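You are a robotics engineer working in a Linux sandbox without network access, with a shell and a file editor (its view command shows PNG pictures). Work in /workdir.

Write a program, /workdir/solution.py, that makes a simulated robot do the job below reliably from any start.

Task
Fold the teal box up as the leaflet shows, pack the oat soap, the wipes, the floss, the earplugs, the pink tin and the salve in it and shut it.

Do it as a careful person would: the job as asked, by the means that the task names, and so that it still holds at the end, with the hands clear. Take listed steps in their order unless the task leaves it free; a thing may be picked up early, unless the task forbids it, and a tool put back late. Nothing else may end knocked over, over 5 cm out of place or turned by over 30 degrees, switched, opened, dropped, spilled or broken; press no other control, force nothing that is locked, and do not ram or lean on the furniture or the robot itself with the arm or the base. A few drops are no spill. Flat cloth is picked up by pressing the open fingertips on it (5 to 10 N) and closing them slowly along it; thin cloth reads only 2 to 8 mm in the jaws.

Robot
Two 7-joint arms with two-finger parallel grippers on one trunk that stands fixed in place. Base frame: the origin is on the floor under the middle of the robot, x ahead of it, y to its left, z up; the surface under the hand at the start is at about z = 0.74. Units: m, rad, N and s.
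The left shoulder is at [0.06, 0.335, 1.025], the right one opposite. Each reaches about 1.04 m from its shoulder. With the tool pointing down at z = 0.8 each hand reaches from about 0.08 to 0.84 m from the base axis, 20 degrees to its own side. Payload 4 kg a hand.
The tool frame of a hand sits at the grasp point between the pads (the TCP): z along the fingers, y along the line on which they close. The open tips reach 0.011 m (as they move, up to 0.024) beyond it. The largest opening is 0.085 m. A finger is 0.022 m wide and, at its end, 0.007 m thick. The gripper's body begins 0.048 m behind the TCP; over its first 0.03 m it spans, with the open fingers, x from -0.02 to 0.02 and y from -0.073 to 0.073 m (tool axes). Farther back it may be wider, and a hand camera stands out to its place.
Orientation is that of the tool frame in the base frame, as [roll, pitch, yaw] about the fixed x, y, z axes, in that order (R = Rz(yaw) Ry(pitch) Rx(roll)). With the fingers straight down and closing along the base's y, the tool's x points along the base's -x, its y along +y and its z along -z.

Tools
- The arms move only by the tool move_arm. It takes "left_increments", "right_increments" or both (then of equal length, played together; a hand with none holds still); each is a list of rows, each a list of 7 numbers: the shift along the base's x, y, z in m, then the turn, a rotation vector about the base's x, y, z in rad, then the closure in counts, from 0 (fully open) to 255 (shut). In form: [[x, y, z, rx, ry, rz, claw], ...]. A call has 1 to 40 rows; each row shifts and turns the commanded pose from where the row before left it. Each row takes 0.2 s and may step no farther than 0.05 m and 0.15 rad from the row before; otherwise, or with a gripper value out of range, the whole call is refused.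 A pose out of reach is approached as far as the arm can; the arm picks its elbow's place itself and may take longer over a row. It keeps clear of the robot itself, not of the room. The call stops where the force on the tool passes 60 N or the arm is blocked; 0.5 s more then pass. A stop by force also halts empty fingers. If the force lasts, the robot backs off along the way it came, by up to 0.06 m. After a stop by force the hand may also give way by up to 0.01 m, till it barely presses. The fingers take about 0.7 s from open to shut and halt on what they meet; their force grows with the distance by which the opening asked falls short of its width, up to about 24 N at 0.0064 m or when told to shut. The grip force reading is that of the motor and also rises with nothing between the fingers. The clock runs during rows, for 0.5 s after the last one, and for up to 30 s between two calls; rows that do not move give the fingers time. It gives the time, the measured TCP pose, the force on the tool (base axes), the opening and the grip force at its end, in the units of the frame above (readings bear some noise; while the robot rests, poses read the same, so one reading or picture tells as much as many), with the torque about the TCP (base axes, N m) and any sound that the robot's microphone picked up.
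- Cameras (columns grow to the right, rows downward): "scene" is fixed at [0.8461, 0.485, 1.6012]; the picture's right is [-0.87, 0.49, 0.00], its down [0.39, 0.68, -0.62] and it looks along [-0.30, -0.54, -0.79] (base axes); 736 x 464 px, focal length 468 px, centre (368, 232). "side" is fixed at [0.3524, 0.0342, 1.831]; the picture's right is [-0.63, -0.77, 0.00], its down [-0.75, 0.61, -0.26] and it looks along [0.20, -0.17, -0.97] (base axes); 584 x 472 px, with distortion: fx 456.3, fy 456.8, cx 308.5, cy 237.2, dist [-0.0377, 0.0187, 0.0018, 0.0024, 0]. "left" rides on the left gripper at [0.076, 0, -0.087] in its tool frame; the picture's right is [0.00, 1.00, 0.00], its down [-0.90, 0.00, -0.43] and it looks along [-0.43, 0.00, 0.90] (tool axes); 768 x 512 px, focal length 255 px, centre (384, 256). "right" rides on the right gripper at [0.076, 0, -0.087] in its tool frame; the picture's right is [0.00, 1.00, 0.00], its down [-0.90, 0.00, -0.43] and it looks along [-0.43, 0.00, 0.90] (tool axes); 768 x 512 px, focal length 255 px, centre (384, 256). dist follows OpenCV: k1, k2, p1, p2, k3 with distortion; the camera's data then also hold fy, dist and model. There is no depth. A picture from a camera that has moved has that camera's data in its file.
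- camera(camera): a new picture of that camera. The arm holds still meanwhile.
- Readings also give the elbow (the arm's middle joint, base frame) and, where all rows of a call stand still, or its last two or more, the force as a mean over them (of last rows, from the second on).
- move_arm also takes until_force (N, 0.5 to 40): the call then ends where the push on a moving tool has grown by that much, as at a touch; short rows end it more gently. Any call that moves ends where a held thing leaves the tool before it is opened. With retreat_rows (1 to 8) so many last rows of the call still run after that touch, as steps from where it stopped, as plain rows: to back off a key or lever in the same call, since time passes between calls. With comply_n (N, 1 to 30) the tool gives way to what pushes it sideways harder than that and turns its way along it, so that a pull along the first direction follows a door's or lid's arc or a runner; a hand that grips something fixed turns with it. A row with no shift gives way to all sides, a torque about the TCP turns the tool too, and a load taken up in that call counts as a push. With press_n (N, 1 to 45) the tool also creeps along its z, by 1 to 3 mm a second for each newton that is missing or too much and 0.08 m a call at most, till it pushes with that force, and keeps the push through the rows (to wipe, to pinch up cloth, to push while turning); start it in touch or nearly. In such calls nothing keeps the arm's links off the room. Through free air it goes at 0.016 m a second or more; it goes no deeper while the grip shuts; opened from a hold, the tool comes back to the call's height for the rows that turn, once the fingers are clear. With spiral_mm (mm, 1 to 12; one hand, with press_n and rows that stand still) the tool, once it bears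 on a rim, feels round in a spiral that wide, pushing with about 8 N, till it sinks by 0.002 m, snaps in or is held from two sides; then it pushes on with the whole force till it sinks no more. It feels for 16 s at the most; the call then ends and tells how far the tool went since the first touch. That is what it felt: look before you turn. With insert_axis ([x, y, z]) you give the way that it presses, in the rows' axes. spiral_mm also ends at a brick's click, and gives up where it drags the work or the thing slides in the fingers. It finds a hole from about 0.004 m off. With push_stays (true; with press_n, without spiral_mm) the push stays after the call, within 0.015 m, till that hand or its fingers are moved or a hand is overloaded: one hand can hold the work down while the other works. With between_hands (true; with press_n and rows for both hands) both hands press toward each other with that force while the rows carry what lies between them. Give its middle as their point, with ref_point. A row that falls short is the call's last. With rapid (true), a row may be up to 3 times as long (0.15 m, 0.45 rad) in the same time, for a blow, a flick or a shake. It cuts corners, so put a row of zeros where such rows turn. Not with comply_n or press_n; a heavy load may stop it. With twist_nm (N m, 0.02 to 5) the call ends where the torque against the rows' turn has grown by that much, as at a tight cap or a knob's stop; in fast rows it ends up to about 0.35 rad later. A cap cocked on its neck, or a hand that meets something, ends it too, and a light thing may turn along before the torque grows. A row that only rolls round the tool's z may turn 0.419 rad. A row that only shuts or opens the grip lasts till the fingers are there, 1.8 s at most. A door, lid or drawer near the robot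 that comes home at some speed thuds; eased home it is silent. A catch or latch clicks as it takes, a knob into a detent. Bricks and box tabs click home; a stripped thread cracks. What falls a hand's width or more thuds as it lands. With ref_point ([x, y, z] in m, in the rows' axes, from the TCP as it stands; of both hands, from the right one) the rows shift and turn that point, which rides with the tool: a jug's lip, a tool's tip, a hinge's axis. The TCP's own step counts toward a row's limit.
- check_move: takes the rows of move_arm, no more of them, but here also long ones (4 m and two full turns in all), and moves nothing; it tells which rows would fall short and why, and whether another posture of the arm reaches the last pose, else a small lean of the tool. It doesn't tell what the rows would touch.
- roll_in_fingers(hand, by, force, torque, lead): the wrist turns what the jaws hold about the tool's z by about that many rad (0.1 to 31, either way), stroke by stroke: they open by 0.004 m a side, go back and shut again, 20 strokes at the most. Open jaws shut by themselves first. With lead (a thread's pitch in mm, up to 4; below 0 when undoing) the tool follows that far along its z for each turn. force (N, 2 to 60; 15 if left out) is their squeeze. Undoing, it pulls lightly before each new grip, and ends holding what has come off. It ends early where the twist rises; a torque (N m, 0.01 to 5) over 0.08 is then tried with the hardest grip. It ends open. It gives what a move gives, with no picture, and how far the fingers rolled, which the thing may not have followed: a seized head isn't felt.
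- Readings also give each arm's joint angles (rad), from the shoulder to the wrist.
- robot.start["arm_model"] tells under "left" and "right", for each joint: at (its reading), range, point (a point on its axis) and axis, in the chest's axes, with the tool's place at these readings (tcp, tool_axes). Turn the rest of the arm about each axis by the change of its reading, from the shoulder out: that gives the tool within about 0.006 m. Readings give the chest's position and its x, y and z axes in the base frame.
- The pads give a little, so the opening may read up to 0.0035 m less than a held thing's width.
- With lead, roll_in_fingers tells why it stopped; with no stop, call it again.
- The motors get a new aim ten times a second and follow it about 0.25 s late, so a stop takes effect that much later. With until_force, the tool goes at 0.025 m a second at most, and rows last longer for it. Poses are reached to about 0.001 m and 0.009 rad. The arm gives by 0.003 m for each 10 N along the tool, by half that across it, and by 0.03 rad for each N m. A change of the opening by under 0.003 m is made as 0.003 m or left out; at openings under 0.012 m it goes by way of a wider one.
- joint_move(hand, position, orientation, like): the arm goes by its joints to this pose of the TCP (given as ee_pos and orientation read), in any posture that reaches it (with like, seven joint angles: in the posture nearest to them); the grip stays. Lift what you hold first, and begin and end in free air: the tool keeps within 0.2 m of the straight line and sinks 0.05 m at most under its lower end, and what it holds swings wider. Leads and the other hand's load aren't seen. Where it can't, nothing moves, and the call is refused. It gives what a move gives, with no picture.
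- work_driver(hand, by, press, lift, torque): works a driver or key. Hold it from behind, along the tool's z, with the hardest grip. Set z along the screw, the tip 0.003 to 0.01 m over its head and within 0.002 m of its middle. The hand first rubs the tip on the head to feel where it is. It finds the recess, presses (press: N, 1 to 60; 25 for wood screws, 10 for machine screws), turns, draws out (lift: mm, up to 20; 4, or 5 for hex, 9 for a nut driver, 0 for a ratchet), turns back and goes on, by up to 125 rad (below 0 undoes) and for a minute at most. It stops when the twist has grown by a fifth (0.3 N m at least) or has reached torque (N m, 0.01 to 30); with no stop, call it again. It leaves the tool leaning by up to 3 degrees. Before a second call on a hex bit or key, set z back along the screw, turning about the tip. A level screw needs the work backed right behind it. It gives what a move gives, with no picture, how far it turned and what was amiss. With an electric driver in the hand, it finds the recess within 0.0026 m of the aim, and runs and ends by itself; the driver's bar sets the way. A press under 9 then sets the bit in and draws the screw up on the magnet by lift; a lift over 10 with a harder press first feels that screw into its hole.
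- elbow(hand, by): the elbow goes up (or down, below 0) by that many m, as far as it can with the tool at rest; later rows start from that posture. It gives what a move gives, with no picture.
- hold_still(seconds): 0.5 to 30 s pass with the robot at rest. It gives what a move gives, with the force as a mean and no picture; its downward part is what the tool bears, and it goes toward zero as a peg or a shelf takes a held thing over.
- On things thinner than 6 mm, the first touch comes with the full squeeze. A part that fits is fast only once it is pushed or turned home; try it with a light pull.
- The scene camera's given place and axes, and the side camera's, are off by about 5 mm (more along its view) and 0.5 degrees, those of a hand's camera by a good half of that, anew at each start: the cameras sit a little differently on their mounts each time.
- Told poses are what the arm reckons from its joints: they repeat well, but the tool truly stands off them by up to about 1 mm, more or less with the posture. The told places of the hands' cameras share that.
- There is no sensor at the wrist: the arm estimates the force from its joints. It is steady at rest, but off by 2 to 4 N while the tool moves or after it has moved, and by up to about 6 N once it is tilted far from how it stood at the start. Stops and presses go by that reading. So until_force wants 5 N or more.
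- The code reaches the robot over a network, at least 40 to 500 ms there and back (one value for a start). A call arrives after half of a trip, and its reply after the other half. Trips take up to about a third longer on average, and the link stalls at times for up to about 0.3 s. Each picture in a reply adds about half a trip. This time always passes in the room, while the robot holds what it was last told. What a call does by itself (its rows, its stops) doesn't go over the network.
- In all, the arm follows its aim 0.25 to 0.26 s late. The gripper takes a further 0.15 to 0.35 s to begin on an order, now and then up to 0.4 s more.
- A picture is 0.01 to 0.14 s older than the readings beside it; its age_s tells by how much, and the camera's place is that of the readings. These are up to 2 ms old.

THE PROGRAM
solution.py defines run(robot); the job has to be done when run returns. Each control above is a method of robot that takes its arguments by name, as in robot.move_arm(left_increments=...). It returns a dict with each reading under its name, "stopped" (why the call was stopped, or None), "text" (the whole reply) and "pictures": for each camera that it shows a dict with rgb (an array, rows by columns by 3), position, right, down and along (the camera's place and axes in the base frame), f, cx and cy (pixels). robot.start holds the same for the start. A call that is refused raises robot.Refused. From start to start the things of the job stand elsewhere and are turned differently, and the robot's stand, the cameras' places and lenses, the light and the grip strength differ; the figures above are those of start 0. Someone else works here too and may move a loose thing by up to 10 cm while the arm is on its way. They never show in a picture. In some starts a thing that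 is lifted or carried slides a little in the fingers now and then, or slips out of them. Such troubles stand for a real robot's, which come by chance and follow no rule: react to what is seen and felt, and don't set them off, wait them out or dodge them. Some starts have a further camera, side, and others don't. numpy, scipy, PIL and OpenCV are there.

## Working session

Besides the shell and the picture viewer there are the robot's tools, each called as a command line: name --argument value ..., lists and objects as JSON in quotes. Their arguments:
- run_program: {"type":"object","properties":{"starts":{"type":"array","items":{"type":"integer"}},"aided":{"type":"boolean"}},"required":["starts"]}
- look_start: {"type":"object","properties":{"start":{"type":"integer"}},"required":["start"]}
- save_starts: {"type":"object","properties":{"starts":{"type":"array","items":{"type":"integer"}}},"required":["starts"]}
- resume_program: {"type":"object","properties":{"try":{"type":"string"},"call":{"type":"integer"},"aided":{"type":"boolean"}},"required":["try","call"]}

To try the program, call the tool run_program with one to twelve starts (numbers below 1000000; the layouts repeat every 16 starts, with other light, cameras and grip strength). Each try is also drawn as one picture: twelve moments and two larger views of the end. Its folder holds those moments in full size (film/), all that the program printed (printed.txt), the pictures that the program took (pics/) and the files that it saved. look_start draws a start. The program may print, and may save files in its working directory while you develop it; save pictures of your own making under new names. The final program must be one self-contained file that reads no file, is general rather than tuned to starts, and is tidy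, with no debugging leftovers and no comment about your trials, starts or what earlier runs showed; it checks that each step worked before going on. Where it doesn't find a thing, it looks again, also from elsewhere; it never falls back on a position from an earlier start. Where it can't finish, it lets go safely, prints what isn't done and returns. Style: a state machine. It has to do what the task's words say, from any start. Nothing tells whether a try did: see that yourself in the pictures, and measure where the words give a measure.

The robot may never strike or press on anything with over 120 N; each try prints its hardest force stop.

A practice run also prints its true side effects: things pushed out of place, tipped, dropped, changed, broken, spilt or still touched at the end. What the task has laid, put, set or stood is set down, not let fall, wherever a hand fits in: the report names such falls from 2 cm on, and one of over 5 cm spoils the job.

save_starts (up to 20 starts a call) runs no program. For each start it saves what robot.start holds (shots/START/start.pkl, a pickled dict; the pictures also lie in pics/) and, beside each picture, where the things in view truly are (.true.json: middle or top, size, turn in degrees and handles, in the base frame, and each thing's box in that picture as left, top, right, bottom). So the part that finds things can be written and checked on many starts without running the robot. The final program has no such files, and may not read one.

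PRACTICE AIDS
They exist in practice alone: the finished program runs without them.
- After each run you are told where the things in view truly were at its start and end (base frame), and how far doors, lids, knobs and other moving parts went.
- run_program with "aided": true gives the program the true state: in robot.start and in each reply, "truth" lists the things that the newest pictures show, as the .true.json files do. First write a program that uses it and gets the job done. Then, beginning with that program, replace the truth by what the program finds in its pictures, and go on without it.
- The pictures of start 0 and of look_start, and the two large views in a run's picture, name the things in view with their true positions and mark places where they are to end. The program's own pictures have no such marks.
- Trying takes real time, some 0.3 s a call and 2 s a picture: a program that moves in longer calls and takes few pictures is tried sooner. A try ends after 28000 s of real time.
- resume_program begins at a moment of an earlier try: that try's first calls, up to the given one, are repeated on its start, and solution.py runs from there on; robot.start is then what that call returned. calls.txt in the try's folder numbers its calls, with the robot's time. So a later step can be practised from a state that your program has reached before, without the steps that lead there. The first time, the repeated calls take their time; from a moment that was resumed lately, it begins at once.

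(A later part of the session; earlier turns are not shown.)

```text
truly, at the start (base frame, m): teal box middle [0.581, 0.099, 0.741], turned -177.0 degrees; oat soap middle [0.484, 0.486, 0.75], turned 178.0 degrees; teal box inside top [0.581, 0.098, 0.743], turned -177.0 degrees; wipes middle [0.79, 0.367, 0.749], turned -132.0 degrees; floss middle [0.663, 0.41, 0.748], turned 49.0 degrees; earplugs middle [0.589, -0.312, 0.75], turned 154.0 degrees; pink tin middle [0.458, -0.236, 0.749], turned -106.0 degrees; salve middle [0.703, -0.246, 0.749], turned -96.0 degrees; teal box inner wall middle [0.572, 0.262, 0.741], turned to -0.0 degrees (shut 90.0, open 0.0); teal box wall top middle [0.573, 0.232, 0.741], turned to -0.0 degrees (shut 90.0, open 0.0); teal box front wall middle [0.575, 0.203, 0.741], turned to -0.0 degrees (shut 90.0, open 0.0); teal box right lid wing middle [0.486, -0.111, 0.741], turned to 0.0 degrees (shut 90.0, open 0.0); teal box lid middle [0.593, -0.101, 0.741], turned to 0.0 degrees (shut 90.0, open 0.0); teal box right front ear middle [0.457, 0.195, 0.741], turned to -0.0 degrees (shut 90.0, open 0.0); teal box back wall middle [0.587, -0.004, 0.741], turned to -0.0 degrees (shut 90.0, open 0.0); teal box right back ear middle [0.469, -0.01, 0.741], turned to 0.0 degrees (shut 90.0, open 0.0)
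truly, at the end (base frame, m): teal box middle [0.528, 0.089, 0.741], turned -179.0 degrees; oat soap middle [0.483, 0.114, 0.753], turned 178.0 degrees; teal box inside top [0.528, 0.087, 0.743], turned -179.0 degrees; wipes middle [0.53, 0.057, 0.752], turned 180.0 degrees; floss middle [0.476, 0.06, 0.751], turned 0.0 degrees; earplugs middle [0.543, 0.111, 0.753], turned -180.0 degrees; pink tin middle [0.581, 0.053, 0.752], turned -104.0 degrees; salve middle [0.585, 0.109, 0.752], turned -97.0 degrees; teal box wall top middle [0.527, 0.162, 0.794], turned to 90.5 degrees (shut 90.0, open 0.0); teal box front wall middle [0.527, 0.166, 0.768], turned to 89.5 degrees (shut 90.0, open 0.0); teal box right front ear middle [0.465, 0.162, 0.768], turned to 89.6 degrees (shut 90.0, open 0.0); teal box inner wall middle [0.527, 0.159, 0.768], turned to 89.0 degrees (shut 90.0, open 0.0); teal box lid flap middle [0.527, 0.154, 0.77], turned to 86.0 degrees (shut 90.0, open 0.0); teal box left front ear middle [0.589, 0.163, 0.768], turned to 89.6 degrees (shut 90.0, open 0.0); teal box back wall middle [0.529, 0.011, 0.768], turned to 87.7 degrees (shut 90.0, open 0.0); teal box right back ear middle [0.467, 0.015, 0.768], turned to 89.5 degrees (shut 90.0, open 0.0)
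truly, parts that move: teal box inner wall turns from 90 (shut) to 0 (open) degrees: -0 at the start, -0 to 139.9 on the way, 89 at the end; teal box wall top turns from 90 (shut) to 0 (open) degrees: -0 at the start, -0.1 to 93.4 on the way, 90.5 at the end; teal box front wall turns from 90 (shut) to 0 (open) degrees: -0 at the start, -0.1 to 90.6 on the way, 89.5 at the end; teal box right lid wing turns from 90 (shut) to 0 (open) degrees: 0 at the start, 0 to 172 on the way, 89.2 at the end; teal box lid turns from 90 (shut) to 0 (open) degrees: 0 at the start, -0.2 to 93.5 on the way, 93.5 at the end; teal box right front ear turns from 90 (shut) to 0 (open) degrees: -0 at the start, -31.3 to 171.3 on the way, 89.6 at the end; teal box back wall turns from 90 (shut) to 0 (open) degrees: -0 at the start, -0.1 to 90.5 on the way, 87.7 at the end; teal box right back ear turns from 90 (shut) to 0 (open) degrees: 0 at the start, -31.3 to 172 on the way, 89.5 at the end
Failed to move the things that are in the way: cannot see the earplugs in the same place as before
Failed to pack the things: a hand did not get where it was sent: stopped in row 8 (left hand): the held thing left the tool; the commanded pose is now the measured one
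The box is folded, packed and shut.

start 222: the program ran to its end; ended at 643 s after 327 calls; force stops 0; side effects: none; picture: runs/077_start222/film.png
truly, at the start (base frame, m): teal box middle [0.466, -0.009, 0.741], turned -150.0 degrees; oat soap middle [0.635, 0.355, 0.75], turned -51.0 degrees; teal box inside top [0.467, -0.01, 0.743], turned -150.0 degrees; wipes middle [0.465, 0.308, 0.749], turned 16.0 degrees; floss middle [0.611, 0.17, 0.748], turned 116.0 degrees; earplugs middle [0.476, -0.46, 0.75], turned -105.0 degrees; pink tin middle [0.416, -0.532, 0.749], turned -180.0 degrees; salve middle [0.59, -0.417, 0.749], turned -117.0 degrees; teal box wall top middle [0.399, 0.106, 0.741], turned to -0.0 degrees (shut 90.0, open 0.0); teal box inner wall middle [0.385, 0.132, 0.741], turned to -0.0 degrees (shut 90.0, open 0.0); teal box front wall middle [0.414, 0.08, 0.741], turned to -0.0 degrees (shut 90.0, open 0.0); teal box left front ear middle [0.517, 0.139, 0.741], turned to -0.0 degrees (shut 90.0, open 0.0); teal box right lid wing middle [0.477, -0.24, 0.741], turned to 0.0 degrees (shut 90.0, open 0.0); teal box left side middle [0.569, 0.051, 0.741], turned to 0.0 degrees (shut 90.0, open 0.0); teal box right front ear middle [0.313, 0.02, 0.741], turned to -0.0 degrees (shut 90.0, open 0.0); teal box right back ear middle [0.416, -0.157, 0.741], turned to 0.0 degrees (shut 90.0, open 0.0)
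truly, at the end (base frame, m): teal box middle [0.512, 0.082, 0.741], turned -178.0 degrees; oat soap middle [0.468, 0.104, 0.753], turned 1.0 degrees; teal box inside top [0.512, 0.08, 0.743], turned -178.0 degrees; wipes middle [0.515, 0.048, 0.752], turned 2.0 degrees; floss middle [0.461, 0.049, 0.751], turned -177.0 degrees; earplugs middle [0.523, 0.103, 0.753], turned -178.0 degrees; pink tin middle [0.568, 0.047, 0.752], turned -180.0 degrees; salve middle [0.569, 0.105, 0.752], turned -116.0 degrees; teal box wall top middle [0.509, 0.155, 0.794], turned to 91.0 degrees (shut 90.0, open 0.0); teal box front wall middle [0.509, 0.159, 0.768], turned to 89.5 degrees (shut 90.0, open 0.0); teal box right front ear middle [0.448, 0.153, 0.767], turned to 89.6 degrees (shut 90.0, open 0.0); teal box inner wall middle [0.509, 0.152, 0.768], turned to 88.3 degrees (shut 90.0, open 0.0); teal box lid flap middle [0.51, 0.147, 0.77], turned to 86.2 degrees (shut 90.0, open 0.0); teal box left front ear middle [0.571, 0.158, 0.767], turned to 89.6 degrees (shut 90.0, open 0.0); teal box back wall middle [0.516, 0.004, 0.768], turned to 87.7 degrees (shut 90.0, open 0.0); teal box right back ear middle [0.454, 0.006, 0.767], turned to 89.5 degrees (shut 90.0, open 0.0)
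truly, parts that move: teal box wall top turns from 90 (shut) to 0 (open) degrees: -0 at the start, -0.1 to 93.8 on the way, 91 at the end; teal box inner wall turns from 90 (shut) to 0 (open) degrees: -0 at the start, -0 to 139.5 on the way, 88.3 at the end; teal box front wall turns from 90 (shut) to 0 (open) degrees: -0 at the start, -0.1 to 90.7 on the way, 89.5 at the end; teal box left front ear turns from 90 (shut) to 0 (open) degrees: -0 at the start, -28.3 to 171.3 on the way, 89.6 at the end; teal box right lid wing turns from 90 (shut) to 0 (open) degrees: 0 at the start, 0 to 172 on the way, 89.3 at the end; teal box left side turns from 90 (shut) to 0 (open) degrees: 0 at the start, 0 to 148.1 on the way, 91.1 at the end; teal box right front ear turns from 90 (shut) to 0 (open) degrees: -0 at the start, -31.7 to 170.9 on the way, 89.6 at the end; teal box right back ear turns from 90 (shut) to 0 (open) degrees: 0 at the start, -31.6 to 172 on the way, 89.5 at the end
The box is folded, packed and shut.

start 223: the program ran to its end; ended at 668 s after 351 calls; force stops 0; side effects: none; picture: runs/077_start223/film.png
truly, at the start (base frame, m): teal box middle [0.474, 0.047, 0.741], turned 142.0 degrees; oat soap middle [0.424, 0.371, 0.75], turned -177.0 degrees; teal box inside top [0.473, 0.046, 0.743], turned 142.0 degrees; wipes middle [0.668, 0.333, 0.749], turned -123.0 degrees; floss middle [0.515, 0.462, 0.748], turned -120.0 degrees; earplugs middle [0.477, -0.381, 0.75], turned -57.0 degrees; pink tin middle [0.563, -0.269, 0.749], turned -12.0 degrees; salve middle [0.654, -0.117, 0.749], turned 70.0 degrees; teal box left lid wing middle [0.432, -0.18, 0.741], turned to 0.0 degrees (shut 90.0, open 0.0); teal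 box lid middle [0.35, -0.111, 0.741], turned to -0.0 degrees (shut 90.0, open 0.0); teal box left back ear middle [0.504, -0.106, 0.741], turned to 0.0 degrees (shut 90.0, open 0.0); teal box right front ear middle [0.444, 0.201, 0.741], turned to -0.0 degrees (shut 90.0, open 0.0); teal box lid flap middle [0.292, -0.185, 0.741], turned to 0.0 degrees (shut 90.0, open 0.0); teal box back wall middle [0.41, -0.034, 0.741], turned to -0.0 degrees (shut 90.0, open 0.0); teal box inner wall middle [0.574, 0.175, 0.741], turned to -0.0 degrees (shut 90.0, open 0.0); teal box wall top middle [0.556, 0.152, 0.741], turned to -0.0 degrees (shut 90.0, open 0.0)
truly, at the end (base frame, m): teal box middle [0.517, 0.082, 0.741], turned 178.0 degrees; oat soap middle [0.475, 0.107, 0.753], turned 176.0 degrees; teal box inside top [0.517, 0.08, 0.743], turned 178.0 degrees; wipes middle [0.518, 0.048, 0.752], turned 178.0 degrees; floss middle [0.465, 0.054, 0.751], turned 178.0 degrees; earplugs middle [0.532, 0.102, 0.753], turned -2.0 degrees; pink tin middle [0.571, 0.044, 0.752], turned -10.0 degrees; salve middle [0.577, 0.1, 0.752], turned 70.0 degrees; teal box wall top middle [0.52, 0.155, 0.794], turned to 91.0 degrees (shut 90.0, open 0.0); teal box front wall middle [0.52, 0.159, 0.768], turned to 89.5 degrees (shut 90.0, open 0.0); teal box right front ear middle [0.458, 0.158, 0.767], turned to 89.6 degrees (shut 90.0, open 0.0); teal box inner wall middle [0.52, 0.152, 0.768], turned to 88.7 degrees (shut 90.0, open 0.0); teal box lid flap middle [0.52, 0.147, 0.77], turned to 85.8 degrees (shut 90.0, open 0.0); teal box left front ear middle [0.582, 0.153, 0.767], turned to 89.6 degrees (shut 90.0, open 0.0); teal box back wall middle [0.514, 0.004, 0.768],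 turned to 87.7 degrees (shut 90.0, open 0.0); teal box right back ear middle [0.453, 0.011, 0.767], turned to 89.5 degrees (shut 90.0, open 0.0)
truly, parts that move: teal box left lid wing turns from 90 (shut) to 0 (open) degrees: 0 at the start, 0 to 172 on the way, 89.4 at the end; teal box lid turns from 90 (shut) to 0 (open) degrees: -0 at the start, -0.1 to 93.4 on the way, 93.4 at the end; teal box left back ear turns from 90 (shut) to 0 (open) degrees: 0 at the start, -30.4 to 172 on the way, 89.5 at the end; teal box right front ear turns from 90 (shut) to 0 (open) degrees: -0 at the start, -31.9 to 171.4 on the way, 89.6 at the end; teal box lid flap turns from 90 (shut) to 0 (open) degrees: 0 at the start, 0 to 103.6 on the way, 85.8 at the end; teal box back wall turns from 90 (shut) to 0 (open) degrees: -0 at the start, -0.2 to 90.5 on the way, 87.7 at the end; teal box inner wall turns from 90 (shut) to 0 (open) degrees: -0 at the start, -0 to 139.8 on the way, 88.7 at the end; teal box wall top turns from 90 (shut) to 0 (open) degrees: -0 at the start, -0.2 to 93.3 on the way, 91 at the end
Failed to pack the things: a hand did not get where it was sent: stopped in row 8 (left hand): the held thing left the tool; the commanded pose is now the measured one
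The box is folded, packed and shut.
```

```bash
cd /workdir && md5sum solution.py && wc -l solution.py && cat fin.py && python3 fin.py 077 && ls -la v/a.png
```

```text
037a7b03c0313bd891316e5e9bfa7c5a  solution.py
1703 solution.py
# montage per run: last look into the box before shutting + last film moment
import sys,glob,cv2,numpy as np,os
rows=[]
for d in sorted(sum([glob.glob(f'runs/{a}_*') for a in sys.argv[1:]],[])):
    p=sorted(glob.glob(d+'/pics/*.png'),key=lambda f:int(os.path.basename(f).split('_')[0]))
    a=cv2.resize(cv2.imread(p[-3])[30:250,274:494],(260,260),interpolation=cv2.INTER_CUBIC)
    f=cv2.imread(d+'/film.png'); b=cv2.resize(f[400:600,1000:1240],(312,260),interpolation=cv2.INTER_CUBIC)
    im=np.hstack([a,b]); cv2.putText(im,d[5:],(3,14),0,.5,(0,0,255),2); rows.append(im)
while len(rows)%2: rows.append(rows[0]*0)
cv2.imwrite('v/a.png',np.vstack([np.hstack(rows[i:i+2]) for i in range(0,len(rows),2)]))
-rw-r--r-- 1 agent agent 2571443 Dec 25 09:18 v/a.png
```

View /workdir/v/a.png

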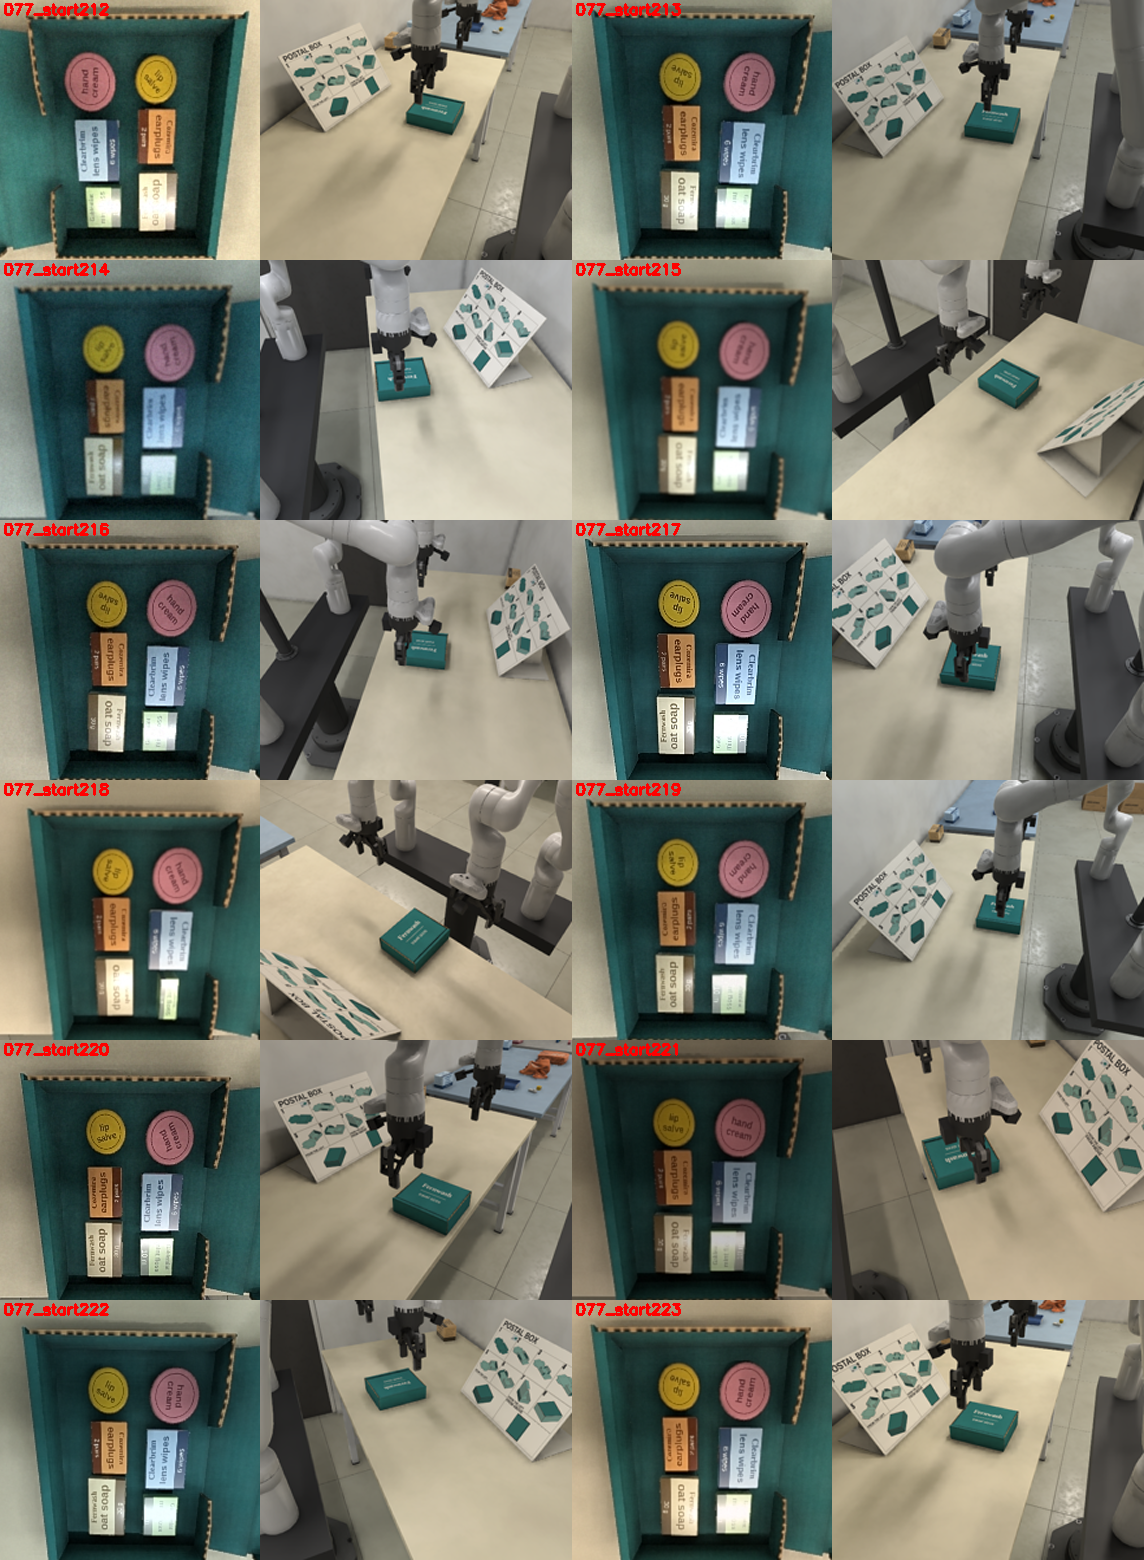

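```bash
cd /workdir && for d in runs/077_*; do echo "== $d"; cat $d/printed.txt | cut -c1-160; done; ls runs/077_start218; grep -nE "open\(|truth|import " solution.py
```

```text
== runs/077_start212
Failed to move the things that are in the way: cannot see the salve in the same place as before
The box is folded, packed and shut.
== runs/077_start213
Failed to move the things that are in the way: cannot see the earplugs in the same place as before
The box is folded, packed and shut.
== runs/077_start214
Failed to pack the things: cannot see the salve in the same place as before
The box is folded, packed and shut.
== runs/077_start215
The box is folded, packed and shut.
== runs/077_start216
The box is folded, packed and shut.
== runs/077_start217
Failed to move the things that are in the way: cannot see the salve in the same place as before
The box is folded, packed and shut.
== runs/077_start218
Failed to move the things that are in the way: a hand did not get where it was sent: stopped in row 8 (left hand): the held thing left the tool; the commanded p
Failed to pack the things: a hand did not get where it was sent: stopped in row 11 (left hand): the held thing left the tool; the commanded pose is now the meas
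Failed to pack the things: a hand did not get where it was sent: stopped in row 14 (right hand): the held thing left the tool; the commanded pose is now the mea
The box is folded, packed and shut.
== runs/077_start219
The box is folded, packed and shut.
== runs/077_start220
Failed to pack the things: cannot see the pink tin in the same place as before
The box is folded, packed and shut.
== runs/077_start221
Failed to move the things that are in the way: cannot see the earplugs in the same place as before
Failed to pack the things: a hand did not get where it was sent: stopped in row 8 (left hand): the held thing left the tool; the commanded pose is now the measu
The box is folded, packed and shut.
== runs/077_start222
The box is folded, packed and shut.
== runs/077_start223
Failed to pack the things: a hand did not get where it was sent: stopped in row 8 (left hand): the held thing left the tool; the commanded pose is now the measu
The box is folded, packed and shut.
calls.txt
film
film.png
pics
printed.txt
solution.py
2:import re
3:from collections import Counter
4:from contextlib import suppress
5:from dataclasses import astuple, dataclass, replace
6:from itertools import product
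8:import cv2
9:import numpy as np
10:from scipy.ndimage import maximum_filter1d, minimum_filter1d
11:from scipy.optimize import least_squares
12:from scipy.spatial import cKDTree
13:from scipy.spatial.transform import Rotation
```

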